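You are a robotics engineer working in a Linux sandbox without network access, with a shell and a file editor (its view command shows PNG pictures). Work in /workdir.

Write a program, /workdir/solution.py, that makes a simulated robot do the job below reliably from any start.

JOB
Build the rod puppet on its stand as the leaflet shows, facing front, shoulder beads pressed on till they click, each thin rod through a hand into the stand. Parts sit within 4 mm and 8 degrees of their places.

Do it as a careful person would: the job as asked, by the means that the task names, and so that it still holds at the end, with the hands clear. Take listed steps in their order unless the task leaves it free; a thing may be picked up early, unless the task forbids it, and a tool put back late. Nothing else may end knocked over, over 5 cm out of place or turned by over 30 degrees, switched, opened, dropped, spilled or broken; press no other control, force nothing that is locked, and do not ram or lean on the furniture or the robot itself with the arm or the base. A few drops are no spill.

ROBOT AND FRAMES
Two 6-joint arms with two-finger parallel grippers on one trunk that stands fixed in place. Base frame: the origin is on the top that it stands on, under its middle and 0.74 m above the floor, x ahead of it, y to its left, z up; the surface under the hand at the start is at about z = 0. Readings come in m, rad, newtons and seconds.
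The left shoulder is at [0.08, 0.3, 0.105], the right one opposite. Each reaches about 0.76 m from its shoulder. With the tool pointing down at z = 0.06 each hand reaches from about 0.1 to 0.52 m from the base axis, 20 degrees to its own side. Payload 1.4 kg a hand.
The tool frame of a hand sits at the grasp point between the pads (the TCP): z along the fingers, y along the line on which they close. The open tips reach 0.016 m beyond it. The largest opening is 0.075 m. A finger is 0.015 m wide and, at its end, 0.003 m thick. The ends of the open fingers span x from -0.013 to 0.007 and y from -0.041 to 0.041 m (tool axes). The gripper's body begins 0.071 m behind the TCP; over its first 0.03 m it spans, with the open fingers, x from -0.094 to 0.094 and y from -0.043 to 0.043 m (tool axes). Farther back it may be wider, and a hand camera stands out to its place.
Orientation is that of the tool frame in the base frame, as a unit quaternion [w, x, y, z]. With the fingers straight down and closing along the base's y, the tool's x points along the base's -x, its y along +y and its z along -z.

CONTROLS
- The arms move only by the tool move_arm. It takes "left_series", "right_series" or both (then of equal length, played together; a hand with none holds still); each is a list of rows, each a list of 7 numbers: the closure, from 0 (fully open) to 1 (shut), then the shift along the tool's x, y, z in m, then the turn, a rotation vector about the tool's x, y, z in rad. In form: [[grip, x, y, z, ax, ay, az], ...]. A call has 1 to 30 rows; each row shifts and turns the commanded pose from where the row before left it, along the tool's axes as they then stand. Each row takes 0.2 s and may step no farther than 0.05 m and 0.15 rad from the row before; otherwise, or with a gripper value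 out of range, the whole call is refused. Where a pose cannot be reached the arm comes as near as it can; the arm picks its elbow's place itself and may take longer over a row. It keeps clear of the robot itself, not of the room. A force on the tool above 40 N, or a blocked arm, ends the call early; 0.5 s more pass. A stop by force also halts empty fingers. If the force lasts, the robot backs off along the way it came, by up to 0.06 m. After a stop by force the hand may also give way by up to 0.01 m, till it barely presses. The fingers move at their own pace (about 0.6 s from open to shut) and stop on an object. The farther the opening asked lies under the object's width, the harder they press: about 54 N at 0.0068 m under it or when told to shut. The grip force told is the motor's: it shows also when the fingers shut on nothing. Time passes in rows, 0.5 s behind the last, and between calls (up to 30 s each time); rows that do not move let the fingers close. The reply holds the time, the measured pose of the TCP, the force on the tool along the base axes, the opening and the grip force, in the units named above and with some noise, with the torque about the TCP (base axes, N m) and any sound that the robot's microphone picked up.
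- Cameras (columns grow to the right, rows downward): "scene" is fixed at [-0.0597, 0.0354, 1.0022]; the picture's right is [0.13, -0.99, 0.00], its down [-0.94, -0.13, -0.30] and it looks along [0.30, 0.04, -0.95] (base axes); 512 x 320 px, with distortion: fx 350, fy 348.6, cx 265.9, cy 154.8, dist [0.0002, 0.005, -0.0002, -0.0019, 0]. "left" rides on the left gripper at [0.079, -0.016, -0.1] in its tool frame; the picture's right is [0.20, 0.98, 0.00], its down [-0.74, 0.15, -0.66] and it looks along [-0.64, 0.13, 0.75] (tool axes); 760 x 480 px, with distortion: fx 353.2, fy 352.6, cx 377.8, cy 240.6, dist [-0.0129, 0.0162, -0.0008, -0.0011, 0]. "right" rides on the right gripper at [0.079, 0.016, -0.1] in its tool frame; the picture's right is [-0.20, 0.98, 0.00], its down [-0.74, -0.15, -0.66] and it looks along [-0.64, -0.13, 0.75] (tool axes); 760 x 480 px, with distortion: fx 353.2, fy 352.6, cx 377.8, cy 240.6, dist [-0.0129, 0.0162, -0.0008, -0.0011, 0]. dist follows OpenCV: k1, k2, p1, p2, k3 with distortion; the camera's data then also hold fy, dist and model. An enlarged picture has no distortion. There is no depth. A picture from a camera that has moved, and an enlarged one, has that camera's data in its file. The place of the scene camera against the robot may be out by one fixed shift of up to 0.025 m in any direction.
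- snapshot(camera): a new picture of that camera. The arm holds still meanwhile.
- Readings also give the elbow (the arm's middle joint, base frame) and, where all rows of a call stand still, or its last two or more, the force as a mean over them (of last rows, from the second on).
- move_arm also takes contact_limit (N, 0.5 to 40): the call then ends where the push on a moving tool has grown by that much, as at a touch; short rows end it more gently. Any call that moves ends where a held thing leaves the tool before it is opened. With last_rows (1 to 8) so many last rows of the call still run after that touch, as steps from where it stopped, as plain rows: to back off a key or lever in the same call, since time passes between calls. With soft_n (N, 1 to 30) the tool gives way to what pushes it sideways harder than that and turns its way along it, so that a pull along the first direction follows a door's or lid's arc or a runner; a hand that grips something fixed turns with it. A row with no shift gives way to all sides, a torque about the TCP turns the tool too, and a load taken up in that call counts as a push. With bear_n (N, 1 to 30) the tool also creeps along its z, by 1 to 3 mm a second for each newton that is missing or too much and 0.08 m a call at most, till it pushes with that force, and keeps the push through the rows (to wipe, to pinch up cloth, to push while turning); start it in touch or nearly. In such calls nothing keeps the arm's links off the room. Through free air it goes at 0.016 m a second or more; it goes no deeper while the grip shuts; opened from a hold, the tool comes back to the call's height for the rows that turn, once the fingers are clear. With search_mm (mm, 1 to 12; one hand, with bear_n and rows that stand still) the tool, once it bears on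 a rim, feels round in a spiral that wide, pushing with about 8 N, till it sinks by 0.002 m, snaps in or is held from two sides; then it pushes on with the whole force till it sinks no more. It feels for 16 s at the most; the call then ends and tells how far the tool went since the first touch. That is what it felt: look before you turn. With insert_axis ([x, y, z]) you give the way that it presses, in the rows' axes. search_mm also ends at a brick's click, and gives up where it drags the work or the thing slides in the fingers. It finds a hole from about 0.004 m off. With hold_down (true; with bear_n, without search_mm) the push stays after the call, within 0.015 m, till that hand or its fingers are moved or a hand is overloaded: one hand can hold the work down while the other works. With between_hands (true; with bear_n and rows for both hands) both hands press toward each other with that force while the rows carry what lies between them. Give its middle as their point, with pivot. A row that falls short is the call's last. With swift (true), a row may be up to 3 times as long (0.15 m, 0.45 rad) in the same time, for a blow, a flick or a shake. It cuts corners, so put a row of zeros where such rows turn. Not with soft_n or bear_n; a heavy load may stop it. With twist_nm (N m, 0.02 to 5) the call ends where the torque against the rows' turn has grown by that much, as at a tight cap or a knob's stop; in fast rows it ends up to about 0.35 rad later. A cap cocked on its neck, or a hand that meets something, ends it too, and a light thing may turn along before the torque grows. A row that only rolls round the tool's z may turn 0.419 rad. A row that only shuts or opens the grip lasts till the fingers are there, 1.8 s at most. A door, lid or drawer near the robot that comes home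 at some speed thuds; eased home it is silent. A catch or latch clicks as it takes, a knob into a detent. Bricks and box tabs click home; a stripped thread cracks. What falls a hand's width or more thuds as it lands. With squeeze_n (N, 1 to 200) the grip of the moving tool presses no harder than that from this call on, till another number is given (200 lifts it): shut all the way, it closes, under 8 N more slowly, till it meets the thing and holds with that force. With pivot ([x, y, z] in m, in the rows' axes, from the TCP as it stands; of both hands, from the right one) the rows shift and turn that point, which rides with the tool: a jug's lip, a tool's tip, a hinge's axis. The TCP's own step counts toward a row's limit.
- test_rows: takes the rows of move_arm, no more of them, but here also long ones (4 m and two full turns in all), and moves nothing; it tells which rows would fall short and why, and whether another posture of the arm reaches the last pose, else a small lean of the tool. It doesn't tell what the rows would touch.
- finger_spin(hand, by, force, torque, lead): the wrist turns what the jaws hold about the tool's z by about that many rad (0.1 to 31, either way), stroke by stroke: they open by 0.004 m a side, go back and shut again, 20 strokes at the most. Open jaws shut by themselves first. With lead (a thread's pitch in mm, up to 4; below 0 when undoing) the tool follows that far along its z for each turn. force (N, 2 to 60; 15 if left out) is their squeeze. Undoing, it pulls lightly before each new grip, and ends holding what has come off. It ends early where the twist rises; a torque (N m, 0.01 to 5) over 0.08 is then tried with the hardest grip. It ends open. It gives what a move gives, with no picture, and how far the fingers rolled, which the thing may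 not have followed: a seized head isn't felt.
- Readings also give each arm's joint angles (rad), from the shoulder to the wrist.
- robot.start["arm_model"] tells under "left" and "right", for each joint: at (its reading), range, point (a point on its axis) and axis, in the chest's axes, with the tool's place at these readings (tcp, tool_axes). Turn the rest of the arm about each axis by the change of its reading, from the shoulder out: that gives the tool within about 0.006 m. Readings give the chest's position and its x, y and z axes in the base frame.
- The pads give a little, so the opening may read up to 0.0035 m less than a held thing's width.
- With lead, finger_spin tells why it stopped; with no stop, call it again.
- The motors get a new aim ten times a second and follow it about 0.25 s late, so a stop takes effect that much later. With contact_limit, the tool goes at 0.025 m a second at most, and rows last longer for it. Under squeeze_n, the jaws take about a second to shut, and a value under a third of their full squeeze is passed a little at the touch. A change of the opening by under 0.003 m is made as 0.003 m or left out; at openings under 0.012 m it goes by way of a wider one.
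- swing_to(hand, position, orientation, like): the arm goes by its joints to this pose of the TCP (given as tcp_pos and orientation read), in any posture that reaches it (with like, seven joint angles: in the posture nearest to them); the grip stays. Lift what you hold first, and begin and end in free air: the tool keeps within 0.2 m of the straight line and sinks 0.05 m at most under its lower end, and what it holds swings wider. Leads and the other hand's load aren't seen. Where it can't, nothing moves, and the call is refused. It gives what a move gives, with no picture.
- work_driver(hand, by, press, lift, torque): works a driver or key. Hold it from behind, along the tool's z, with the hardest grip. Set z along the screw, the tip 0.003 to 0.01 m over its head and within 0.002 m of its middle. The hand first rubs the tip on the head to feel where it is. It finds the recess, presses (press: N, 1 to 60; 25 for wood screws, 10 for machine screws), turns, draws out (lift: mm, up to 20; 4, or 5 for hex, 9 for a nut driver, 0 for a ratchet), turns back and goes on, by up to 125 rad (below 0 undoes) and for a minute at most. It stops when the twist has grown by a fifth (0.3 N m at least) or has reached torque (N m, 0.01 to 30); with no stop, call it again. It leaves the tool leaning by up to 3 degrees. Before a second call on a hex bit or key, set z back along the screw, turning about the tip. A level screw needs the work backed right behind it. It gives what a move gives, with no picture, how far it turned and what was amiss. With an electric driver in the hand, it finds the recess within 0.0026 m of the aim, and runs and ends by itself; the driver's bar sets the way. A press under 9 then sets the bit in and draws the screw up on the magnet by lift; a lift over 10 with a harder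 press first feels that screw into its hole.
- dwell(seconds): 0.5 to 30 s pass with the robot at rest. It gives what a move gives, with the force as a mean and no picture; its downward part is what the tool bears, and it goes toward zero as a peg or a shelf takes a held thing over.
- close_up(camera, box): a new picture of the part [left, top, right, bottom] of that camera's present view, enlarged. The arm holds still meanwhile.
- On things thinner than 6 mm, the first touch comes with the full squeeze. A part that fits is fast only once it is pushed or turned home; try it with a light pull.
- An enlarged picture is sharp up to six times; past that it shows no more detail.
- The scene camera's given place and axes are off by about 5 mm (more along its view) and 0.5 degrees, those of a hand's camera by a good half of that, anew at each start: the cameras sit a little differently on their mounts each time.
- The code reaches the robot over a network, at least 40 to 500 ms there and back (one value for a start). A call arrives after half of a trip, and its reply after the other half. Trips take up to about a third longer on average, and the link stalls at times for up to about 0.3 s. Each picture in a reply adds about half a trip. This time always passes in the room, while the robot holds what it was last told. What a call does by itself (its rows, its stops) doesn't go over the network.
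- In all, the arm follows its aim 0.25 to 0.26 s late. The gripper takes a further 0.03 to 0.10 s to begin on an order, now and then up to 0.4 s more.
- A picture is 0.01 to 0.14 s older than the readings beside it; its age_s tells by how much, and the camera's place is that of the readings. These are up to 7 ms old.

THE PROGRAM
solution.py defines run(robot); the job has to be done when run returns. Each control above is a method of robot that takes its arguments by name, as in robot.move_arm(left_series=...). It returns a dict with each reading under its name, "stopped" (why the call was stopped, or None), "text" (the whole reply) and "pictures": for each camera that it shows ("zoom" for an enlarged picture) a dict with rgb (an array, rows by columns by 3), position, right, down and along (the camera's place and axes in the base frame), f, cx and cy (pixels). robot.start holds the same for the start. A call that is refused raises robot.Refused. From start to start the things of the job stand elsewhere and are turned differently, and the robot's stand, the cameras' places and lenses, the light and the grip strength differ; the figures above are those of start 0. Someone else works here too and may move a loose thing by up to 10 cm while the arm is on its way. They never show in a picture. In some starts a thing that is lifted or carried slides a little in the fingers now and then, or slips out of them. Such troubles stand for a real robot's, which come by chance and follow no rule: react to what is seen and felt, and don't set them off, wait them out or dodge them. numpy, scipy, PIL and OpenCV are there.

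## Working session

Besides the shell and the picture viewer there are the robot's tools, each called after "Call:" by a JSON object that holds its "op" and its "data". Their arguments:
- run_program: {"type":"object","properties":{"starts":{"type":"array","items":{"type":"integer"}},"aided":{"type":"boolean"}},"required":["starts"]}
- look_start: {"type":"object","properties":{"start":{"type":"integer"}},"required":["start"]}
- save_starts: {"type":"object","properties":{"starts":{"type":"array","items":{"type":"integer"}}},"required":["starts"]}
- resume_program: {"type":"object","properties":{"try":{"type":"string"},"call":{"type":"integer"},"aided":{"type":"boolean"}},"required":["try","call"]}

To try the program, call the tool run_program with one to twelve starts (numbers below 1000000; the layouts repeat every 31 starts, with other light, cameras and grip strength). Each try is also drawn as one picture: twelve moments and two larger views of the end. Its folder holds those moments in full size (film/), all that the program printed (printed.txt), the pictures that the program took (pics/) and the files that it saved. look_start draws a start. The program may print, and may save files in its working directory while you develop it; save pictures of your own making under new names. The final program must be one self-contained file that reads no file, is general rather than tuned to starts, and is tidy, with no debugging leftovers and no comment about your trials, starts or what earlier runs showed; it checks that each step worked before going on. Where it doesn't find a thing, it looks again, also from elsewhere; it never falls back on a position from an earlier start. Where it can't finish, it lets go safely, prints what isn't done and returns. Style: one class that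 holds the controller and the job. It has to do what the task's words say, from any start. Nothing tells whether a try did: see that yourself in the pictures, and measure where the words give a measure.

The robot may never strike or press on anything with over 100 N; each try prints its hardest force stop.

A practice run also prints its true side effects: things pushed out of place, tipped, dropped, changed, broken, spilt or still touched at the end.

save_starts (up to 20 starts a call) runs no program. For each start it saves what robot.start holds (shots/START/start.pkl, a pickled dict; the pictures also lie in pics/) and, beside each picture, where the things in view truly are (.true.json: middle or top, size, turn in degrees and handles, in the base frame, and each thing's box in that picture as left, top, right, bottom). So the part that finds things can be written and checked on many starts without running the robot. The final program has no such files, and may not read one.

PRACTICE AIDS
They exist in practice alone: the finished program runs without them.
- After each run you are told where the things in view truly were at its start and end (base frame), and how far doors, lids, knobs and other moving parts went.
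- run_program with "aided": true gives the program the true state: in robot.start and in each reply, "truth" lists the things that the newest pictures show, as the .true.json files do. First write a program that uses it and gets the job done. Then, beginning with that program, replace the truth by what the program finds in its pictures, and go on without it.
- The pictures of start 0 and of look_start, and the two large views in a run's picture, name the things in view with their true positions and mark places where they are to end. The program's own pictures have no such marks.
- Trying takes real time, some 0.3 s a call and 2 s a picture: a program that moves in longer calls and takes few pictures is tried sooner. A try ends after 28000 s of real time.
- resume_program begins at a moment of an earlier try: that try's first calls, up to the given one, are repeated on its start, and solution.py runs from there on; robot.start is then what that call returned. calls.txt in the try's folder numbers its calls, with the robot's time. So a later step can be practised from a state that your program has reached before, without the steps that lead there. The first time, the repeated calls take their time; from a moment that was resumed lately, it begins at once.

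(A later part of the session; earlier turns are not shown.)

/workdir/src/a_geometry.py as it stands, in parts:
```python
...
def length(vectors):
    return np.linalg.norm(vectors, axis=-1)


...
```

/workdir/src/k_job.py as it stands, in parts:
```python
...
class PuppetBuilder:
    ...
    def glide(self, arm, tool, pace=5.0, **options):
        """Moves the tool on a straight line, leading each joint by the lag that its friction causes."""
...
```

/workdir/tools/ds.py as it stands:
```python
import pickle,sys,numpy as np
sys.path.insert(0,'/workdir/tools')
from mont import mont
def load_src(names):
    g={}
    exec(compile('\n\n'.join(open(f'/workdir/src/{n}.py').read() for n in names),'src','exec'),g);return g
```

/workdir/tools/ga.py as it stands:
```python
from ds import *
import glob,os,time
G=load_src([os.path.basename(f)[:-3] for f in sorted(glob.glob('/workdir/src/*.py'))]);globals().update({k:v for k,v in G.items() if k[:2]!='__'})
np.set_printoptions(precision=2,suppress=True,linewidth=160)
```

Call:
{"op": "run_program", "data": {"starts": [0,1,2,3,4,5,6,7,8,9,10,13]}}

```text
start 0: the program ran to its end; ended at 291 s after 194 calls; force stops 0; side effects: none; picture: runs/008_start0/film.png
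truly, at the start (base frame, m): thick main rod middle [0.392, -0.166, 0.101], turned -99.0 degrees; batik puppet skirt middle [0.185, 0.06, 0.039], turned -83.0 degrees; red sash ring middle [0.247, 0.126, 0.007], turned 142.0 degrees; green puppet torso middle [0.341, 0.271, 0.027], turned -53.0 degrees; blue collar middle [0.241, 0.307, 0.006], turned -45.0 degrees; white-faced puppet head middle [0.334, 0.16, 0.036], turned 126.0 degrees; gold puppet crown middle [0.393, 0.372, 0.021], turned 37.0 degrees; red-cuffed puppet arm middle [0.117, -0.109, 0.054], turned -64.0 degrees; thin hand rod middle [0.379, -0.243, 0.07], turned -99.0 degrees; blue-cuffed puppet arm middle [0.157, -0.192, 0.054], turned -64.0 degrees; thin hand rod middle [0.368, -0.312, 0.07], turned -99.0 degrees; red shoulder bead middle [0.26, -0.335, 0.008], turned -99.0 degrees; red shoulder bead middle [0.298, -0.358, 0.008], turned 131.0 degrees; rod holder middle [0.375, -0.239, 0.013], turned -99.0 degrees; red paint tin middle [0.604, -0.388, 0.025], turned -99.0 degrees; white paint tin middle [0.568, -0.449, 0.025], turned -59.0 degrees
truly, at the end (base frame, m): thick main rod middle [0.392, -0.166, 0.101], turned -99.0 degrees; batik puppet skirt middle [0.185, 0.06, 0.039], turned -83.0 degrees; red sash ring middle [0.247, 0.126, 0.007], turned 142.0 degrees; green puppet torso middle [0.341, 0.271, 0.027], turned -53.0 degrees; blue collar middle [0.241, 0.307, 0.006], turned -45.0 degrees; white-faced puppet head middle [0.334, 0.16, 0.036], turned 126.0 degrees; gold puppet crown middle [0.393, 0.372, 0.021], turned 37.0 degrees; red-cuffed puppet arm middle [0.117, -0.109, 0.054], turned -64.0 degrees; thin hand rod middle [0.379, -0.243, 0.07], turned -99.0 degrees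; blue-cuffed puppet arm middle [0.157, -0.192, 0.054], turned -64.0 degrees; thin hand rod middle [0.368, -0.312, 0.07], turned -99.0 degrees; arm holder middle [0.145, -0.146, 0.042], turned -64.0 degrees; rod holder middle [0.375, -0.239, 0.013], turned -99.0 degrees; puppet leaflet middle [0.621, -0.026, 0.133], turned -99.0 degrees
27 4.767589787 [(7, 0.1), (7, 0.1)]

start 1: the program ran to its end; ended at 101 s after 48 calls; force stops 0; side effects: none; picture: runs/008_start1/film.png
truly, at the start (base frame, m): thick main rod middle [0.383, -0.416, 0.101], turned -91.0 degrees; batik puppet skirt middle [0.485, -0.005, 0.039], turned 92.0 degrees; red sash ring middle [0.212, -0.173, 0.007], turned -98.0 degrees; green puppet torso middle [0.335, 0.24, 0.027], turned 10.0 degrees; blue collar middle [0.332, -0.042, 0.006], turned -80.0 degrees; white-faced puppet head middle [0.51, 0.157, 0.036], turned -52.0 degrees; gold puppet crown middle [0.419, -0.053, 0.021], turned -26.0 degrees; red-cuffed puppet arm middle [0.203, -0.394, 0.054], turned -137.0 degrees; thin hand rod middle [0.391, -0.489, 0.07], turned -90.0 degrees; blue-cuffed puppet arm middle [0.136, -0.457, 0.054], turned -137.0 degrees; thin hand rod middle [0.391, -0.559, 0.07], turned -90.0 degrees; red shoulder bead middle [0.226, -0.464, 0.008], turned -73.0 degrees; red shoulder bead middle [0.173, -0.576, 0.008], turned -114.0 degrees; arm holder middle [0.176, -0.432, 0.042], turned -137.0 degrees; rod holder middle [0.386, -0.487, 0.013], turned -90.0 degrees; folded yellow t-shirt middle [0.374, 0.649, 0.031], turned -98.0 degrees
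truly, at the end (base frame, m): thick main rod middle [0.383, -0.416, 0.101], turned -91.0 degrees; batik puppet skirt middle [0.485, -0.005, 0.039], turned 92.0 degrees; red sash ring middle [0.212, -0.173, 0.007], turned -98.0 degrees; green puppet torso middle [0.335, 0.24, 0.027], turned 10.0 degrees; blue collar middle [0.332, -0.042, 0.006], turned -80.0 degrees; white-faced puppet head middle [0.51, 0.157, 0.036], turned -52.0 degrees; gold puppet crown middle [0.419, -0.053, 0.021], turned -26.0 degrees; thin hand rod middle [0.391, -0.489, 0.07], turned -90.0 degrees; thin hand rod middle [0.391, -0.559, 0.07], turned -90.0 degrees; rod holder middle [0.386, -0.487, 0.013], turned -90.0 degrees; puppet leaflet middle [0.621, -0.239, 0.133], turned -99.0 degrees
25 5.14236485 [(7, 0.1), (7, 0.1)]

start 2: the program crashed; ended at 90 s after 45 calls; force stops 0; side effects: none; picture: runs/008_start2/film.png
truly, at the start (base frame, m): thick main rod middle [0.349, -0.426, 0.101], turned -93.0 degrees; batik puppet skirt middle [0.462, -0.041, 0.039], turned 58.0 degrees; red sash ring middle [0.108, -0.129, 0.007], turned 180.0 degrees; green puppet torso middle [0.379, 0.084, 0.027], turned 42.0 degrees; white-faced puppet head middle [0.246, 0.227, 0.036], turned -52.0 degrees; gold puppet crown middle [0.339, 0.177, 0.021], turned -7.0 degrees; red-cuffed puppet arm middle [0.15, -0.35, 0.054], turned -105.0 degrees; thin hand rod middle [0.345, -0.504, 0.07], turned -93.0 degrees; blue-cuffed puppet arm middle [0.126, -0.438, 0.054], turned -106.0 degrees; red shoulder bead middle [0.121, -0.592, 0.008], turned -29.0 degrees; red shoulder bead middle [0.237, -0.584, 0.008], turned -133.0 degrees; arm holder middle [0.147, -0.397,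 0.042], turned -106.0 degrees; rod holder middle [0.34, -0.501, 0.013], turned -93.0 degrees; folded yellow t-shirt middle [0.374, 0.649, 0.031], turned -98.0 degrees; folded yellow t-shirt middle [0.382, 0.649, 0.01], turned -101.0 degrees
truly, at the end (base frame, m): thick main rod middle [0.349, -0.426, 0.101], turned -93.0 degrees; batik puppet skirt middle [0.462, -0.041, 0.039], turned 58.0 degrees; green puppet torso middle [0.379, 0.084, 0.027], turned 42.0 degrees; blue collar middle [0.204, 0.017, 0.006], turned -155.0 degrees; white-faced puppet head middle [0.246, 0.227, 0.036], turned -52.0 degrees; gold puppet crown middle [0.339, 0.177, 0.021], turned -7.0 degrees; red-cuffed puppet arm middle [0.15, -0.35, 0.054], turned -105.0 degrees; arm holder middle [0.147, -0.397, 0.042], turned -106.0 degrees; rod holder middle [0.34, -0.501, 0.013], turned -93.0 degrees; puppet leaflet middle [0.621, -0.239, 0.133], turned -99.0 degrees
Traceback (most recent call last):
  File "solution.py", line 7, in run
    b=PuppetBuilder(robot);V=b.survey();b.robot=None
                             ~~~~~~~~^^
  File "src", line 1137, in survey
Setback: the right camera does not find its place on the table

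start 3: the program ran to its end; ended at 92 s after 48 calls; force stops 0; side effects: none; picture: runs/008_start3/film.png
truly, at the start (base frame, m): thick main rod middle [0.427, -0.06, 0.101], turned -99.0 degrees; batik puppet skirt middle [0.442, 0.297, 0.039], turned 144.0 degrees; red sash ring middle [0.259, 0.256, 0.007], turned 62.0 degrees; green puppet torso middle [0.466, 0.526, 0.027], turned -64.0 degrees; blue collar middle [0.236, 0.172, 0.006], turned 169.0 degrees; white-faced puppet head middle [0.35, 0.237, 0.036], turned 156.0 degrees; gold puppet crown middle [0.277, 0.494, 0.021], turned -99.0 degrees; red-cuffed puppet arm middle [0.248, -0.023, 0.054], turned -89.0 degrees; thin hand rod middle [0.415, -0.137, 0.07], turned -99.0 degrees; blue-cuffed puppet arm middle [0.249, -0.115, 0.054], turned -90.0 degrees; thin hand rod middle [0.404, -0.206, 0.07], turned -99.0 degrees; rod holder middle [0.41, -0.133, 0.013], turned -99.0 degrees; white paint tin middle [0.604, -0.343, 0.025], turned -59.0 degrees; red paint tin middle [0.639, -0.282, 0.025], turned -99.0 degrees; arm holder middle [0.258, -0.069, 0.042], turned -90.0 degrees; puppet leaflet middle [0.656, 0.08, 0.133], turned -99.0 degrees
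truly, at the end (base frame, m): thick main rod middle [0.427, -0.06, 0.101], turned -99.0 degrees; batik puppet skirt middle [0.442, 0.297, 0.039], turned 144.0 degrees; red sash ring middle [0.259, 0.256, 0.007], turned 62.0 degrees; green puppet torso middle [0.466, 0.526, 0.027], turned -64.0 degrees; blue collar middle [0.236, 0.172, 0.006], turned 169.0 degrees; white-faced puppet head middle [0.35, 0.237, 0.036], turned 156.0 degrees; gold puppet crown middle [0.277, 0.494, 0.021], turned -99.0 degrees; red-cuffed puppet arm middle [0.248, -0.023, 0.054], turned -89.0 degrees; thin hand rod middle [0.415, -0.137, 0.07], turned -99.0 degrees; blue-cuffed puppet arm middle [0.249, -0.115, 0.054], turned -90.0 degrees; thin hand rod middle [0.404, -0.206, 0.07], turned -99.0 degrees; red shoulder bead middle [0.312, -0.246, 0.008], turned 105.0 degrees; arm holder middle [0.258, -0.069, 0.042], turned -90.0 degrees; rod holder middle [0.41, -0.133, 0.013], turned -99.0 degrees
25 4.697636856 [(7, 0.1), (7, 0.1)]

start 4: the program ran to its end; ended at 309 s after 193 calls; force stops 0; side effects: none; picture: runs/008_start4/film.png
truly, at the start (base frame, m): thick main rod middle [0.381, -0.271, 0.101], turned -90.0 degrees; red sash ring middle [0.122, 0.047, 0.007], turned 10.0 degrees; green puppet torso middle [0.257, 0.388, 0.027], turned -61.0 degrees; blue collar middle [0.172, -0.04, 0.006], turned -71.0 degrees; white-faced puppet head middle [0.226, 0.03, 0.036], turned -48.0 degrees; gold puppet crown middle [0.493, 0.196, 0.021], turned -71.0 degrees; red-cuffed puppet arm middle [0.222, -0.274, 0.054], turned -86.0 degrees; thin hand rod middle [0.382, -0.349, 0.07], turned -90.0 degrees; blue-cuffed puppet arm middle [0.229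, -0.366, 0.054], turned -86.0 degrees; thin hand rod middle [0.383, -0.419, 0.07], turned -90.0 degrees; rod holder middle [0.377, -0.346, 0.013], turned -90.0 degrees; arm holder middle [0.235, -0.32, 0.042], turned -86.0 degrees; red paint tin middle [0.604, -0.459, 0.025], turned -99.0 degrees; puppet leaflet middle [0.621, -0.097, 0.133], turned -99.0 degrees; white paint tin middle [0.568, -0.52, 0.025], turned -59.0 degrees
truly, at the end (base frame, m): thick main rod middle [0.381, -0.271, 0.101], turned -90.0 degrees; batik puppet skirt middle [0.239, 0.214, 0.039], turned 86.0 degrees; red sash ring middle [0.122, 0.047, 0.007], turned 10.0 degrees; green puppet torso middle [0.257, 0.388, 0.027], turned -61.0 degrees; blue collar middle [0.172, -0.04, 0.006], turned -71.0 degrees; white-faced puppet head middle [0.226, 0.03, 0.036], turned -48.0 degrees; gold puppet crown middle [0.493, 0.196, 0.021], turned -71.0 degrees; red-cuffed puppet arm middle [0.222, -0.274, 0.054], turned -86.0 degrees; thin hand rod middle [0.382, -0.349, 0.07], turned -90.0 degrees; blue-cuffed puppet arm middle [0.229, -0.366, 0.054], turned -86.0 degrees; thin hand rod middle [0.383, -0.419, 0.07], turned -90.0 degrees; arm holder middle [0.235, -0.32, 0.042], turned -86.0 degrees; rod holder middle [0.377, -0.346, 0.013], turned -90.0 degrees; puppet leaflet middle [0.621, -0.097, 0.133], turned -99.0 degrees
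26 4.915889602 [(7, 0.1), (7, 0.1)]

start 5: the program ran to its end; ended at 79 s after 48 calls; force stops 0; side effects: none; picture: runs/008_start5/film.png
truly, at the start (base frame, m): thick main rod middle [0.499, -0.148, 0.101], turned -65.0 degrees; batik puppet skirt middle [0.22, 0.08, 0.039], turned -76.0 degrees; red sash ring middle [0.211, -0.088, 0.007], turned -105.0 degrees; green puppet torso middle [0.311, 0.204, 0.027], turned 80.0 degrees; blue collar middle [0.253, -0.202, 0.006], turned -145.0 degrees; white-faced puppet head middle [0.177, 0.179, 0.036], turned -15.0 degrees; gold puppet crown middle [0.038, 0.138, 0.021], turned 169.0 degrees; red-cuffed puppet arm middle [0.412, -0.267, 0.054], turned -83.0 degrees; thin hand rod middle [0.533, -0.218, 0.07], turned -65.0 degrees; blue-cuffed puppet arm middle [0.423, -0.358, 0.054], turned -84.0 degrees; thin hand rod middle [0.563, -0.282, 0.07], turned -65.0 degrees; red shoulder bead middle [0.477, -0.469, 0.008], turned -62.0 degrees; arm holder middle [0.426, -0.311, 0.042], turned -83.0 degrees; rod holder middle [0.527, -0.218, 0.013], turned -65.0 degrees; puppet leaflet middle [0.558, 0.12, 0.133], turned -54.0 degrees; white paint tin middle [0.82, -0.216, 0.025], turned -14.0 degrees
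truly, at the end (base frame, m): thick main rod middle [0.499, -0.148, 0.101], turned -65.0 degrees; batik puppet skirt middle [0.22, 0.08, 0.039], turned -76.0 degrees; red sash ring middle [0.211, -0.088, 0.007], turned -105.0 degrees; green puppet torso middle [0.311, 0.204, 0.027], turned 80.0 degrees; blue collar middle [0.253, -0.202, 0.006], turned -145.0 degrees; white-faced puppet head middle [0.177, 0.179, 0.036], turned -15.0 degrees; gold puppet crown middle [0.038, 0.138, 0.021], turned 169.0 degrees; red-cuffed puppet arm middle [0.412, -0.267, 0.054], turned -83.0 degrees; thin hand rod middle [0.533, -0.218, 0.07], turned -65.0 degrees; blue-cuffed puppet arm middle [0.423, -0.358, 0.054], turned -84.0 degrees; thin hand rod middle [0.563, -0.282, 0.07], turned -65.0 degrees; red shoulder bead middle [0.512, -0.416, 0.008], turned -86.0 degrees; red shoulder bead middle [0.477, -0.469, 0.008], turned -62.0 degrees; arm holder middle [0.426, -0.311, 0.042], turned -83.0 degrees; puppet leaflet middle [0.558, 0.12, 0.133], turned -54.0 degrees; rod holder middle [0.527, -0.218, 0.013], turned -65.0 degrees
25 4.940113852 [(7, 0.1), (7, 0.1)]

start 6: the program ran to its end; ended at 84 s after 49 calls; force stops 0; side effects: none; picture: runs/008_start6/film.png
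truly, at the start (base frame, m): thick main rod middle [0.442, -0.16, 0.101], turned -103.0 degrees; batik puppet skirt middle [0.493, 0.208, 0.039], turned 153.0 degrees; red sash ring middle [0.229, 0.12, 0.007], turned 173.0 degrees; green puppet torso middle [0.551, 0.404, 0.027], turned -101.0 degrees; blue collar middle [0.404, 0.412, 0.006], turned 107.0 degrees; white-faced puppet head middle [0.459, 0.304, 0.036], turned -13.0 degrees; gold puppet crown middle [0.321, 0.276, 0.021], turned 8.0 degrees; red-cuffed puppet arm middle [0.146, -0.097, 0.054], turned -62.0 degrees; thin hand rod middle [0.425, -0.236, 0.07], turned -103.0 degrees; blue-cuffed puppet arm middle [0.188, -0.179, 0.054], turned -63.0 degrees; thin hand rod middle [0.409, -0.298, 0.07], turned -103.0 degrees; rod holder middle [0.42, -0.232, 0.013], turned -103.0 degrees; white paint tin middle [0.604, -0.414, 0.025], turned -59.0 degrees; red paint tin middle [0.639, -0.353, 0.025], turned -99.0 degrees; arm holder middle [0.175, -0.134, 0.042], turned -62.0 degrees; puppet leaflet middle [0.656, 0.009, 0.133], turned -99.0 degrees
truly, at the end (base frame, m): thick main rod middle [0.442, -0.16, 0.101], turned -103.0 degrees; batik puppet skirt middle [0.493, 0.208, 0.039], turned 153.0 degrees; red sash ring middle [0.229, 0.12, 0.007], turned 173.0 degrees; green puppet torso middle [0.551, 0.404, 0.027], turned -101.0 degrees; blue collar middle [0.404, 0.412, 0.006], turned 107.0 degrees; white-faced puppet head middle [0.459, 0.304, 0.036], turned -13.0 degrees; gold puppet crown middle [0.321, 0.276, 0.021], turned 8.0 degrees; red-cuffed puppet arm middle [0.146, -0.097, 0.054], turned -62.0 degrees; thin hand rod middle [0.425, -0.236, 0.07], turned -103.0 degrees; blue-cuffed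 puppet arm middle [0.188, -0.179, 0.054], turned -63.0 degrees; thin hand rod middle [0.409, -0.298, 0.07], turned -103.0 degrees; red shoulder bead middle [0.288, -0.197, 0.008], turned -67.0 degrees; arm holder middle [0.175, -0.134, 0.042], turned -62.0 degrees; rod holder middle [0.42, -0.232, 0.013], turned -103.0 degrees
26 5.187314669 [(7, 0.1), (7, 0.1)]

start 7: the program ran to its end; ended at 333 s after 193 calls; force stops 0; side effects: none; picture: runs/008_start7/film.png
truly, at the start (base frame, m): thick main rod middle [0.412, -0.214, 0.101], turned -115.0 degrees; batik puppet skirt middle [0.392, 0.186, 0.039], turned -54.0 degrees; red sash ring middle [0.202, 0.312, 0.007], turned 126.0 degrees; green puppet torso middle [0.485, 0.353, 0.027], turned 44.0 degrees; blue collar middle [0.273, 0.36, 0.006], turned 137.0 degrees; white-faced puppet head middle [0.323, 0.464, 0.036], turned -127.0 degrees; gold puppet crown middle [0.296, 0.227, 0.021], turned -95.0 degrees; red-cuffed puppet arm middle [0.117, -0.146, 0.054], turned -65.0 degrees; thin hand rod middle [0.379, -0.285, 0.07], turned -115.0 degrees; blue-cuffed puppet arm middle [0.156, -0.23, 0.054], turned -65.0 degrees; thin hand rod middle [0.35, -0.348, 0.07], turned -115.0 degrees; rod holder middle [0.376, -0.28, 0.013], turned -115.0 degrees; red paint tin middle [0.604, -0.388, 0.025], turned -99.0 degrees; white paint tin middle [0.568, -0.449, 0.025], turned -59.0 degrees; arm holder middle [0.145, -0.184, 0.042], turned -65.0 degrees; puppet leaflet middle [0.621, -0.026, 0.133], turned -99.0 degrees
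truly, at the end (base frame, m): thick main rod middle [0.412, -0.214, 0.101], turned -115.0 degrees; batik puppet skirt middle [0.392, 0.186, 0.039], turned -54.0 degrees; red sash ring middle [0.202, 0.312, 0.007], turned 126.0 degrees; green puppet torso middle [0.485, 0.353, 0.027], turned 44.0 degrees; blue collar middle [0.273, 0.36, 0.006], turned 137.0 degrees; white-faced puppet head middle [0.323, 0.464, 0.036], turned -127.0 degrees; gold puppet crown middle [0.296, 0.227, 0.021], turned -95.0 degrees; red-cuffed puppet arm middle [0.117, -0.146, 0.054], turned -65.0 degrees; thin hand rod middle [0.379, -0.285, 0.07], turned -115.0 degrees; blue-cuffed puppet arm middle [0.156, -0.23, 0.054], turned -65.0 degrees; thin hand rod middle [0.35, -0.348, 0.07], turned -115.0 degrees; arm holder middle [0.145, -0.184, 0.042], turned -65.0 degrees; rod holder middle [0.376, -0.28, 0.013], turned -115.0 degrees; puppet leaflet middle [0.621, -0.026, 0.133], turned -99.0 degrees
26 5.276714461 [(7, 0.1), (7, 0.1)]

start 8: the program ran to its end; ended at 77 s after 49 calls; force stops 0; side effects: none; picture: runs/008_start8/film.png
truly, at the start (base frame, m): thick main rod middle [0.454, -0.16, 0.101], turned -130.0 degrees; batik puppet skirt middle [0.362, 0.204, 0.039], turned 63.0 degrees; red sash ring middle [0.294, 0.29, 0.007], turned -8.0 degrees; green puppet torso middle [0.178, 0.423, 0.027], turned 67.0 degrees; blue collar middle [0.49, 0.289, 0.006], turned 69.0 degrees; white-faced puppet head middle [0.236, 0.19, 0.036], turned -101.0 degrees; gold puppet crown middle [0.529, 0.484, 0.021], turned -121.0 degrees; red-cuffed puppet arm middle [0.16, -0.111, 0.054], turned -75.0 degrees; thin hand rod middle [0.405, -0.22, 0.07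], turned -130.0 degrees; blue-cuffed puppet arm middle [0.183, -0.2, 0.054], turned -76.0 degrees; thin hand rod middle [0.36, -0.274, 0.07], turned -130.0 degrees; red shoulder bead middle [0.269, -0.246, 0.008], turned -103.0 degrees; red shoulder bead middle [0.238, -0.372, 0.008], turned -140.0 degrees; rod holder middle [0.402, -0.215, 0.013], turned -130.0 degrees; white paint tin middle [0.604, -0.414, 0.025], turned -59.0 degrees; red paint tin middle [0.639, -0.353, 0.025], turned -99.0 degrees
truly, at the end (base frame, m): thick main rod middle [0.454, -0.16, 0.101], turned -130.0 degrees; batik puppet skirt middle [0.362, 0.204, 0.039], turned 63.0 degrees; red sash ring middle [0.294, 0.29, 0.007], turned -8.0 degrees; blue collar middle [0.49, 0.289, 0.006], turned 69.0 degrees; white-faced puppet head middle [0.236, 0.19, 0.036], turned -101.0 degrees; gold puppet crown middle [0.529, 0.484, 0.021], turned -121.0 degrees; red-cuffed puppet arm middle [0.16, -0.111, 0.054], turned -75.0 degrees; thin hand rod middle [0.405, -0.22, 0.07], turned -130.0 degrees; blue-cuffed puppet arm middle [0.183, -0.2, 0.054], turned -76.0 degrees; thin hand rod middle [0.36, -0.274, 0.07], turned -130.0 degrees; red shoulder bead middle [0.269, -0.246, 0.008], turned -103.0 degrees; arm holder middle [0.18, -0.153, 0.042], turned -75.0 degrees; rod holder middle [0.402, -0.215, 0.013], turned -130.0 degrees
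26 4.951022845 [(7, 0.1), (7, 0.1)]

start 9: the program ran to its end; ended at 76 s after 46 calls; force stops 0; side effects: none; picture: runs/008_start9/film.png
truly, at the start (base frame, m): thick main rod middle [0.511, -0.246, 0.101], turned -57.0 degrees; batik puppet skirt middle [0.252, 0.134, 0.039], turned 11.0 degrees; red sash ring middle [0.001, 0.149, 0.007], turned 91.0 degrees; green puppet torso middle [0.215, -0.205, 0.027], turned -23.0 degrees; blue collar middle [0.129, -0.115, 0.006], turned -30.0 degrees; white-faced puppet head middle [0.115, 0.02, 0.036], turned -112.0 degrees; gold puppet crown middle [0.179, 0.195, 0.021], turned -97.0 degrees; red-cuffed puppet arm middle [0.289, -0.4, 0.054], turned -22.0 degrees; thin hand rod middle [0.553, -0.311, 0.07], turned -57.0 degrees; blue-cuffed puppet arm middle [0.374, -0.435, 0.054], turned -22.0 degrees; thin hand rod middle [0.591, -0.369, 0.07], turned -57.0 degrees; red shoulder bead middle [0.456, -0.524, 0.008], turned 28.0 degrees; red shoulder bead middle [0.472, -0.486, 0.008], turned 41.0 degrees; arm holder middle [0.335, -0.409, 0.042], turned -22.0 degrees; rod holder middle [0.547, -0.311, 0.013], turned -57.0 degrees; puppet leaflet middle [0.558, 0.02, 0.133], turned -54.0 degrees
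truly, at the end (base frame, m): thick main rod middle [0.511, -0.246, 0.101], turned -57.0 degrees; batik puppet skirt middle [0.252, 0.134, 0.039], turned 11.0 degrees; red sash ring middle [0.001, 0.149, 0.007], turned 91.0 degrees; green puppet torso middle [0.215, -0.205, 0.027], turned -23.0 degrees; blue collar middle [0.129, -0.115, 0.006], turned -30.0 degrees; white-faced puppet head middle [0.115, 0.02, 0.036], turned -112.0 degrees; gold puppet crown middle [0.179, 0.195, 0.021], turned -97.0 degrees; red-cuffed puppet arm middle [0.289, -0.4, 0.054], turned -22.0 degrees; thin hand rod middle [0.553, -0.311, 0.07], turned -57.0 degrees; blue-cuffed puppet arm middle [0.374, -0.435, 0.054], turned -22.0 degrees; thin hand rod middle [0.591, -0.369, 0.07], turned -57.0 degrees; red shoulder bead middle [0.456, -0.524, 0.008], turned 28.0 degrees; red shoulder bead middle [0.472, -0.486, 0.008], turned 41.0 degrees; arm holder middle [0.335, -0.409, 0.042], turned -22.0 degrees; rod holder middle [0.547, -0.311, 0.013], turned -57.0 degrees; puppet leaflet middle [0.558, 0.02, 0.133], turned -54.0 degrees
23 4.755433026 [(7, 0.1), (7, 0.1)]

start 10: the program ran to its end; ended at 85 s after 48 calls; force stops 0; side effects: none; picture: runs/008_start10/film.png
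truly, at the start (base frame, m): thick main rod middle [0.383, -0.278, 0.101], turned -100.0 degrees; batik puppet skirt middle [0.3, 0.109, 0.039], turned -116.0 degrees; red sash ring middle [0.202, 0.209, 0.007], turned -11.0 degrees; green puppet torso middle [0.581, 0.351, 0.027], turned 94.0 degrees; blue collar middle [0.443, 0.175, 0.006], turned 165.0 degrees; white-faced puppet head middle [0.192, -0.033, 0.036], turned -131.0 degrees; gold puppet crown middle [0.461, 0.328, 0.021], turned -31.0 degrees; red-cuffed puppet arm middle [0.25, -0.25, 0.054], turned -91.0 degrees; thin hand rod middle [0.37, -0.354, 0.07], turned -100.0 degrees; blue-cuffed puppet arm middle [0.249, -0.342, 0.054], turned -91.0 degrees; thin hand rod middle [0.358, -0.423, 0.07], turned -100.0 degrees; red shoulder bead middle [0.108, -0.483, 0.008], turned 84.0 degrees; rod holder middle [0.365, -0.351, 0.013], turned -100.0 degrees; arm holder middle [0.259, -0.296, 0.042], turned -91.0 degrees; red paint tin middle [0.604, -0.459, 0.025], turned -99.0 degrees; puppet leaflet middle [0.621, -0.097, 0.133], turned -99.0 degrees
truly, at the end (base frame, m): thick main rod middle [0.383, -0.278, 0.101], turned -100.0 degrees; batik puppet skirt middle [0.3, 0.109, 0.039], turned -116.0 degrees; green puppet torso middle [0.581, 0.351, 0.027], turned 94.0 degrees; blue collar middle [0.443, 0.175, 0.006], turned 165.0 degrees; white-faced puppet head middle [0.192, -0.033, 0.036], turned -131.0 degrees; gold puppet crown middle [0.461, 0.328, 0.021], turned -31.0 degrees; red-cuffed puppet arm middle [0.25, -0.25, 0.054], turned -91.0 degrees; thin hand rod middle [0.37, -0.354, 0.07], turned -100.0 degrees; blue-cuffed puppet arm middle [0.249, -0.342, 0.054], turned -91.0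 degrees; thin hand rod middle [0.358, -0.423, 0.07], turned -100.0 degrees; red shoulder bead middle [0.154, -0.428, 0.008], turned -98.0 degrees; arm holder middle [0.259, -0.296, 0.042], turned -91.0 degrees; rod holder middle [0.365, -0.351, 0.013], turned -100.0 degrees
25 5.174554489 [(7, 0.1), (7, 0.1)]

start 13: the program ran to its end; ended at 98 s after 49 calls; force stops 0; side effects: none; picture: runs/008_start13/film.png
truly, at the start (base frame, m): thick main rod middle [0.389, -0.198, 0.101], turned -96.0 degrees; batik puppet skirt middle [0.318, 0.193, 0.039], turned 135.0 degrees; red sash ring middle [0.137, 0.0, 0.007], turned -120.0 degrees; green puppet torso middle [0.208, 0.047, 0.027], turned 67.0 degrees; white-faced puppet head middle [0.408, 0.363, 0.036], turned -65.0 degrees; gold puppet crown middle [0.46, 0.205, 0.021], turned -69.0 degrees; red-cuffed puppet arm middle [0.14, -0.158, 0.054], turned -67.0 degrees; thin hand rod middle [0.382, -0.275, 0.07], turned -96.0 degrees; blue-cuffed puppet arm middle [0.175, -0.243, 0.054], turned -68.0 degrees; thin hand rod middle [0.375, -0.345, 0.07], turned -96.0 degrees; red shoulder bead middle [0.186, -0.34, 0.008], turned 101.0 degrees; red shoulder bead middle [0.215, -0.31, 0.008], turned -148.0 degrees; rod holder middle [0.377, -0.272, 0.013], turned -96.0 degrees; red paint tin middle [0.604, -0.388, 0.025], turned -99.0 degrees; arm holder middle [0.166, -0.197, 0.042], turned -68.0 degrees; puppet leaflet middle [0.621, -0.026, 0.133], turned -99.0 degrees
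truly, at the end (base frame, m): thick main rod middle [0.389, -0.198, 0.101], turned -96.0 degrees; batik puppet skirt middle [0.318, 0.193, 0.039], turned 135.0 degrees; red sash ring middle [0.137, 0.0, 0.007], turned -120.0 degrees; green puppet torso middle [0.208, 0.047, 0.027], turned 67.0 degrees; blue collar middle [0.286, 0.385, 0.006], turned 17.0 degrees; white-faced puppet head middle [0.408, 0.363, 0.036], turned -65.0 degrees; gold puppet crown middle [0.46, 0.205, 0.021], turned -69.0 degrees; red-cuffed puppet arm middle [0.14, -0.158, 0.054], turned -67.0 degrees; thin hand rod middle [0.382, -0.275, 0.07], turned -96.0 degrees; blue-cuffed puppet arm middle [0.175, -0.243, 0.054], turned -68.0 degrees; thin hand rod middle [0.375, -0.345, 0.07], turned -96.0 degrees; red shoulder bead middle [0.186, -0.34, 0.008], turned 101.0 degrees; arm holder middle [0.166, -0.197, 0.042], turned -68.0 degrees; rod holder middle [0.377, -0.272, 0.013], turned -96.0 degrees
26 4.795826295 [(7, 0.1), (7, 0.1)]
```

```bash
cd /workdir && ls runs/008_start2 runs/008_start2/pics | head -70 && du -sh runs/008_start0/survey.pkl && df -h . | tail -1 && cat tools/mont.py && cat > tmp/t.py <<'E'
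import sys;sys.path.insert(0,'/workdir/tools')
from ga import *
for s in (0,4,7):
    L=pickle.load(open(f'/workdir/runs/008_start{s}/glide.pkl','rb'))
    print('start',s)
    E=np.array([(l[3][:3,3]-l[2][:3,3]) for l in L]).reshape(12,11,3)
    zs=[l[1] for l in L[:11]]
    for k,z in enumerate(zs):
        print(z,'mean',E[:,k].mean(0),'rms',np.sqrt((E[:,k]**2).mean(0)),'maxlat %.2f'%length(E[:,k,:2]).max())
E
python tmp/t.py
```

```text
runs/008_start2:
calls.txt
film
film.png
pics
printed.txt
solution.py

runs/008_start2/pics:
000_left.json
000_left.png
000_right.json
000_right.png
000_scene.json
000_scene.png
009_scene.json
009_scene.png
010_zoom.json
010_zoom.png
011_zoom.json
011_zoom.png
012_zoom.json
012_zoom.png
013_zoom.json
013_zoom.png
014_zoom.json
014_zoom.png
015_zoom.json
015_zoom.png
016_zoom.json
016_zoom.png
017_zoom.json
017_zoom.png
020_left.json
020_left.png
022_left.json
022_left.png
026_left.json
026_left.png
029_left.json
029_left.png
031_left.json
031_left.png
034_left.json
034_left.png
036_left.json
036_left.png
040_right.json
040_right.png
042_right.json
042_right.png
046_right.json
046_right.png
049_right.json
049_right.png
051_right.json
051_right.png
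054_right.json
054_right.png
056_right.json
056_right.png
32M	runs/008_start0/survey.pkl
/dev/vda        252G  3.4G   78G   5% /
import sys
from PIL import Image
def mont(out,files,cols,scale=1.0):
    ims=[Image.open(f).convert('RGB') if isinstance(f,str) else Image.fromarray(f) for f in files]
    ims=[i.resize((int(i.width*scale),int(i.height*scale)),Image.LANCZOS) for i in ims]
    w=max(i.width for i in ims);h=max(i.height for i in ims)
    rows=(len(ims)+cols-1)//cols
    M=Image.new('RGB',(w*cols,h*rows))
    for k,i in enumerate(ims): M.paste(i,((k%cols)*w,(k//cols)*h))
    M.save(out)
if __name__=='__main__':
    mont(sys.argv[1],sys.argv[4:],int(sys.argv[2]),float(sys.argv[3]))
start 0
18 mean [-0.61 -0.28  0.34] rms [1.22 1.11 0.93] maxlat 2.43
12 mean [ 0.08 -0.15 -0.09] rms [0.46 0.67 0.79] maxlat 1.74
8 mean [-0.1  -0.23 -0.05] rms [0.68 0.7  0.79] maxlat 1.93
5 mean [-0.   -0.03 -0.04] rms [0.5  0.47 0.71] maxlat 1.19
3 mean [ 0.09 -0.02 -0.07] rms [0.56 0.61 0.6 ] maxlat 1.57
1.5 mean [0.17 0.17 0.1 ] rms [0.37 0.6  0.89] maxlat 1.62
-2 mean [-0.1   0.08  0.18] rms [0.36 0.56 0.9 ] maxlat 1.33
-6 mean [ 0.12  0.01 -0.02] rms [0.46 0.38 0.7 ] maxlat 1.03
4 mean [-0.02 -0.03 -0.59] rms [0.33 0.64 1.17] maxlat 1.25
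3 mean [-0.02  0.03  0.02] rms [0.44 0.56 0.66] maxlat 1.55
2 mean [ 0.02 -0.06 -0.16] rms [0.67 0.51 0.76] maxlat 2.13
start 4
18 mean [-0.16  0.27  0.46] rms [0.96 1.35 0.95] maxlat 2.41
12 mean [0.27 0.26 0.11] rms [0.58 0.72 0.69] maxlat 1.50
8 mean [-0.   -0.19  0.  ] rms [0.7  0.77 0.8 ] maxlat 2.35
5 mean [-0.09  0.2  -0.17] rms [0.42 0.69 0.87] maxlat 1.21
3 mean [-0.01 -0.16  0.18] rms [0.62 0.57 1.58] maxlat 1.31
1.5 mean [ 0.26  0.07 -0.24] rms [0.57 0.5  0.79] maxlat 1.71
-2 mean [-0.11  0.08 -0.02] rms [0.67 0.37 1.18] maxlat 1.51
-6 mean [0.02 0.   0.64] rms [0.71 0.49 1.38] maxlat 1.61
4 mean [ 0.02 -0.07 -0.19] rms [0.45 0.58 1.27] maxlat 1.43
3 mean [ 0.03 -0.12 -0.24] rms [0.49 0.44 1.2 ] maxlat 0.90
2 mean [-0.23 -0.01 -0.36] rms [0.56 0.34 0.76] maxlat 1.09
start 7
18 mean [0.09 0.43 0.23] rms [0.59 1.05 0.78] maxlat 2.48
12 mean [-0.08 -0.12  0.21] rms [0.56 0.63 0.71] maxlat 1.31
8 mean [-0.04 -0.42 -0.07] rms [0.39 0.94 0.96] maxlat 1.97
5 mean [ 0.3   0.15 -0.15] rms [0.52 0.55 0.76] maxlat 1.80
3 mean [-0.14  0.14 -0.28] rms [0.54 0.52 1.1 ] maxlat 1.27
1.5 mean [ 0.08 -0.07 -0.7 ] rms [0.71 0.54 1.22] maxlat 1.91
-2 mean [-0.04 -0.07  0.98] rms [0.58 0.42 1.47] maxlat 1.08
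-6 mean [ 0.07  0.27 -0.16] rms [0.53 0.65 0.65] maxlat 1.86
4 mean [0.1  0.   0.09] rms [0.68 0.7  1.89] maxlat 1.58
3 mean [ 0.02  0.24 -0.44] rms [0.7  0.63 1.  ] maxlat 2.00
2 mean [-0.27  0.11 -0.21] rms [0.56 0.49 0.75] maxlat 1.34
```

```bash
cd /workdir && python -c "import matplotlib; print(matplotlib.__version__)"; cat > tmp/t.py <<'E'
import sys;sys.path.insert(0,'/workdir/tools')
from ga import *
np.set_printoptions(precision=1,linewidth=200,formatter={'float':lambda v:'%5.1f'%v})
L=pickle.load(open(f'/workdir/runs/008_start4/glide.pkl','rb'))
for l in L[11:44]:
    i,z,g,T,q0,qg,q,c,f=l
    print('%4.1f'%z,'want',(qg-q0)*1e3,'err',(q-qg)*1e3,'lag',(c-q)*1e3)
E
python tmp/t.py; python tools/mont.py tmp/m.png 4 0.5 runs/008_start2/pics/01[0-7]_zoom.png runs/008_start2/pics/04[0269]_right.png  runs/008_start2/pics/05[146]_right.png runs/008_start2/pics/009_scene.png
```

```text
18.0 want [  7.9 -21.4  52.8 -17.4 -11.4  12.8] err [ -9.3   2.7  -4.3   1.5   3.1   0.6] lag [  8.1 -13.5  14.1 -15.1 -12.5  10.6]
12.0 want [  9.1  -7.8  32.4 -24.4  -3.0  -0.7] err [  1.5   1.1  -0.7   3.0  -2.7   2.0] lag [  6.6 -14.6  14.8 -18.2  -9.8  -3.2]
 8.0 want [ -8.4  -6.3  20.4 -17.0   6.9  -7.5] err [  2.4   1.6  -4.1   3.8  -0.1  -4.3] lag [ -3.6 -16.2  18.9 -22.0   8.7  -8.7]
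 5.0 want [ -2.5  -3.8  17.8 -15.2   0.1   4.3] err [  2.8   1.2  -1.7   1.9  -2.2   1.5] lag [ -6.4 -17.4  20.6 -23.9   1.7   9.1]
 3.0 want [ -2.9  -2.6  10.7  -9.6   2.3  -1.5] err [  1.4  -1.4   2.6  -6.4  -0.4  -0.4] lag [ -7.8 -16.0  18.0 -17.5   9.1   0.6]
 1.5 want [ -1.4   0.3   4.1   0.7   0.4   0.4] err [  1.4   0.4   0.3   0.3  -1.5   0.9] lag [ -9.2  -2.8  17.7  -3.3   1.1  -0.7]
-2.0 want [ -1.5  -2.7  15.4 -13.6   1.5  -1.0] err [ -2.6  -1.9   6.0   0.4   1.3  -0.9] lag [ -6.7 -14.2  11.7 -17.9   7.7   1.1]
-6.0 want [  2.5  -0.5  11.7 -15.7  -1.3   0.8] err [  1.8   1.5  -8.2   2.2   1.2   0.4] lag [  4.8  -3.0  19.9 -20.1  -2.2  -0.2]
 4.0 want [ -1.5   4.9 -36.5  36.0  -1.3  -0.2] err [ -4.7  -1.0   7.2  -8.1   3.0  -1.5] lag [ -1.9  12.2 -24.3  19.5  -4.0   1.7]
 3.0 want [  4.7   0.3  -2.6   4.3  -3.0   1.5] err [  2.1   0.7  -5.4   4.1  -5.4   0.4] lag [  2.7  -1.7 -18.9  15.4  -4.4  -0.2]
 2.0 want [ -2.1  -1.4   9.9  -7.9   5.4  -0.4] err [ -2.4  -0.9   5.7  -2.6   1.9   0.2] lag [  0.4 -13.2  14.2 -17.5   5.8  -0.0]
18.0 want [ -4.1 -22.0  50.0 -41.0  -5.2   0.3] err [  2.6   1.7  -2.2   2.1   5.7   0.1] lag [ -2.2 -14.9  16.4 -19.5 -10.1   0.1]
12.0 want [ -2.8  -7.8  31.2 -24.9  -5.6  -0.2] err [ -1.1   5.2  -4.0   2.6   6.6  -1.4] lag [ -1.1 -20.1  20.4 -22.1 -16.7   1.6]
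 8.0 want [  0.3 -12.3  25.3 -16.7  -6.2   0.8] err [  0.5  -2.8   4.6  -5.1  -0.1  -1.2] lag [  0.4 -17.3  15.8 -17.0 -16.6   1.4]
 5.0 want [ -0.5   0.0   9.5  -6.3   0.2   1.1] err [  3.7   0.7   6.3  -3.2  -0.5   1.1] lag [ -2.9  -3.3   9.5 -13.8  -4.9  -0.9]
 3.0 want [ -3.8  -2.4   3.0  -4.4   0.5  -1.1] err [  1.6  -8.0  -2.3   2.7   0.4   0.9] lag [ -2.7  -9.4  11.8 -16.5  -5.8  -0.7]
 1.5 want [ -1.6   6.7   9.3  -8.4  -0.4  -0.9] err [  1.2  -2.0  -0.8  -2.9  -0.6   2.1] lag [ -3.9  14.2  12.5 -13.6  -4.8  -1.9]
-2.0 want [ -1.3  -0.9  16.9 -10.4   0.7  -2.1] err [  0.6  -0.7  -0.2   1.9  -0.4   0.7] lag [ -4.5  -8.7  12.7 -15.5  -5.0  -0.5]
-6.0 want [ -0.7  -2.4  18.5 -17.1   0.5  -0.8] err [  1.1   3.1  -2.4   0.3  -0.7   1.1] lag [ -2.0 -11.8  15.1 -15.8  -4.6  -0.9]
 4.0 want [ -0.9   5.0 -43.7  37.7   0.6  -0.9] err [  0.6   4.6   1.5  -0.1  -0.5   1.9] lag [ -5.0   9.6 -20.4  15.5  -4.9  -1.7]
 3.0 want [ -0.6  -5.5   3.2  -3.7   0.5  -1.9] err [  1.2   3.4  -0.9   1.6   0.4   0.9] lag [ -2.4 -15.2  16.0 -17.4  -5.8  -0.7]
 2.0 want [ -1.2  -4.2   5.6  -5.4  -0.4  -0.9] err [  0.6   0.2   0.1   0.7  -0.4   0.7] lag [ -5.7 -15.4  15.9 -18.2  -4.9  -0.5]
18.0 want [  6.1   4.0  26.9 -25.2 -10.4   8.0] err [ -6.7  -2.4   0.7  -0.2  -0.4   0.5] lag [  9.3  12.0  15.3 -18.0 -16.2   8.6]
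12.0 want [  6.5  -2.5  27.3 -22.8   0.4  -0.6] err [  0.6  -0.1  -3.6   3.7  -4.0   1.9] lag [  8.7 -15.2  18.9 -21.7  -1.2  -1.9]
 8.0 want [ -4.4  -6.0  24.2 -18.0   6.3  -4.9] err [ -0.7   1.4  -1.6   0.1  -3.2   0.8] lag [ -5.0 -16.7  20.4 -21.8   9.1  -9.5]
 5.0 want [  0.6  -3.6  15.2 -11.6   3.3  -0.9] err [  3.9  -1.7   4.7  -2.0  -1.7   3.8] lag [ -2.0 -14.9  15.8 -19.8  10.8  -4.2]
 3.0 want [ -3.9   0.4   4.4  -5.7   1.8  -3.8] err [  1.5   0.1   6.3  -8.5   3.3   1.2] lag [ -6.5  -1.6   9.5 -11.3   7.5 -10.7]
 1.5 want [ -1.6  -1.1   0.4   2.8  -3.3  -1.2] err [ -1.1   1.1  -2.3  -0.6  -2.4   0.7] lag [ -5.4 -16.1  -3.1  16.1 -13.9  -1.8]
-2.0 want [  1.0  -3.3  17.9 -12.8   2.4  -0.8] err [  4.4   0.9  -8.7   5.5   0.5   0.5] lag [  4.4 -17.0  18.2 -16.8   7.0  -1.6]
-6.0 want [ -4.4  -3.2  26.3 -20.8  -0.5  -0.6] err [ -2.0  -6.4   1.9   3.2   0.6  -1.2] lag [ -3.5 -10.6  16.3 -20.0  -4.0   0.2]
 4.0 want [  2.2  12.5 -46.4  35.2  -0.7   1.4] err [  2.3   5.7  -3.3   4.0   0.6  -0.3] lag [  2.0   6.3 -17.1  12.1  -4.1  -0.8]
 3.0 want [ -2.3  -6.3   7.8  -7.8  -0.6   0.3] err [ -1.1   3.4   2.0  -2.4  -1.7   0.3] lag [ -2.4 -14.0  14.3 -17.6  -1.8  -1.3]
 2.0 want [  1.1  -4.1   2.5  -1.4   1.7  -0.3] err [  0.3   4.3  -3.0   1.0   2.3   1.0] lag [  1.7 -18.3  17.3 -18.6   4.7  -2.0]Traceback (most recent call last):
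  File "<string>", line 1, in <module>
    import matplotlib; print(matplotlib.__version__)
    ^^^^^^^^^^^^^^^^^
ModuleNotFoundError: No module named 'matplotlib'
```

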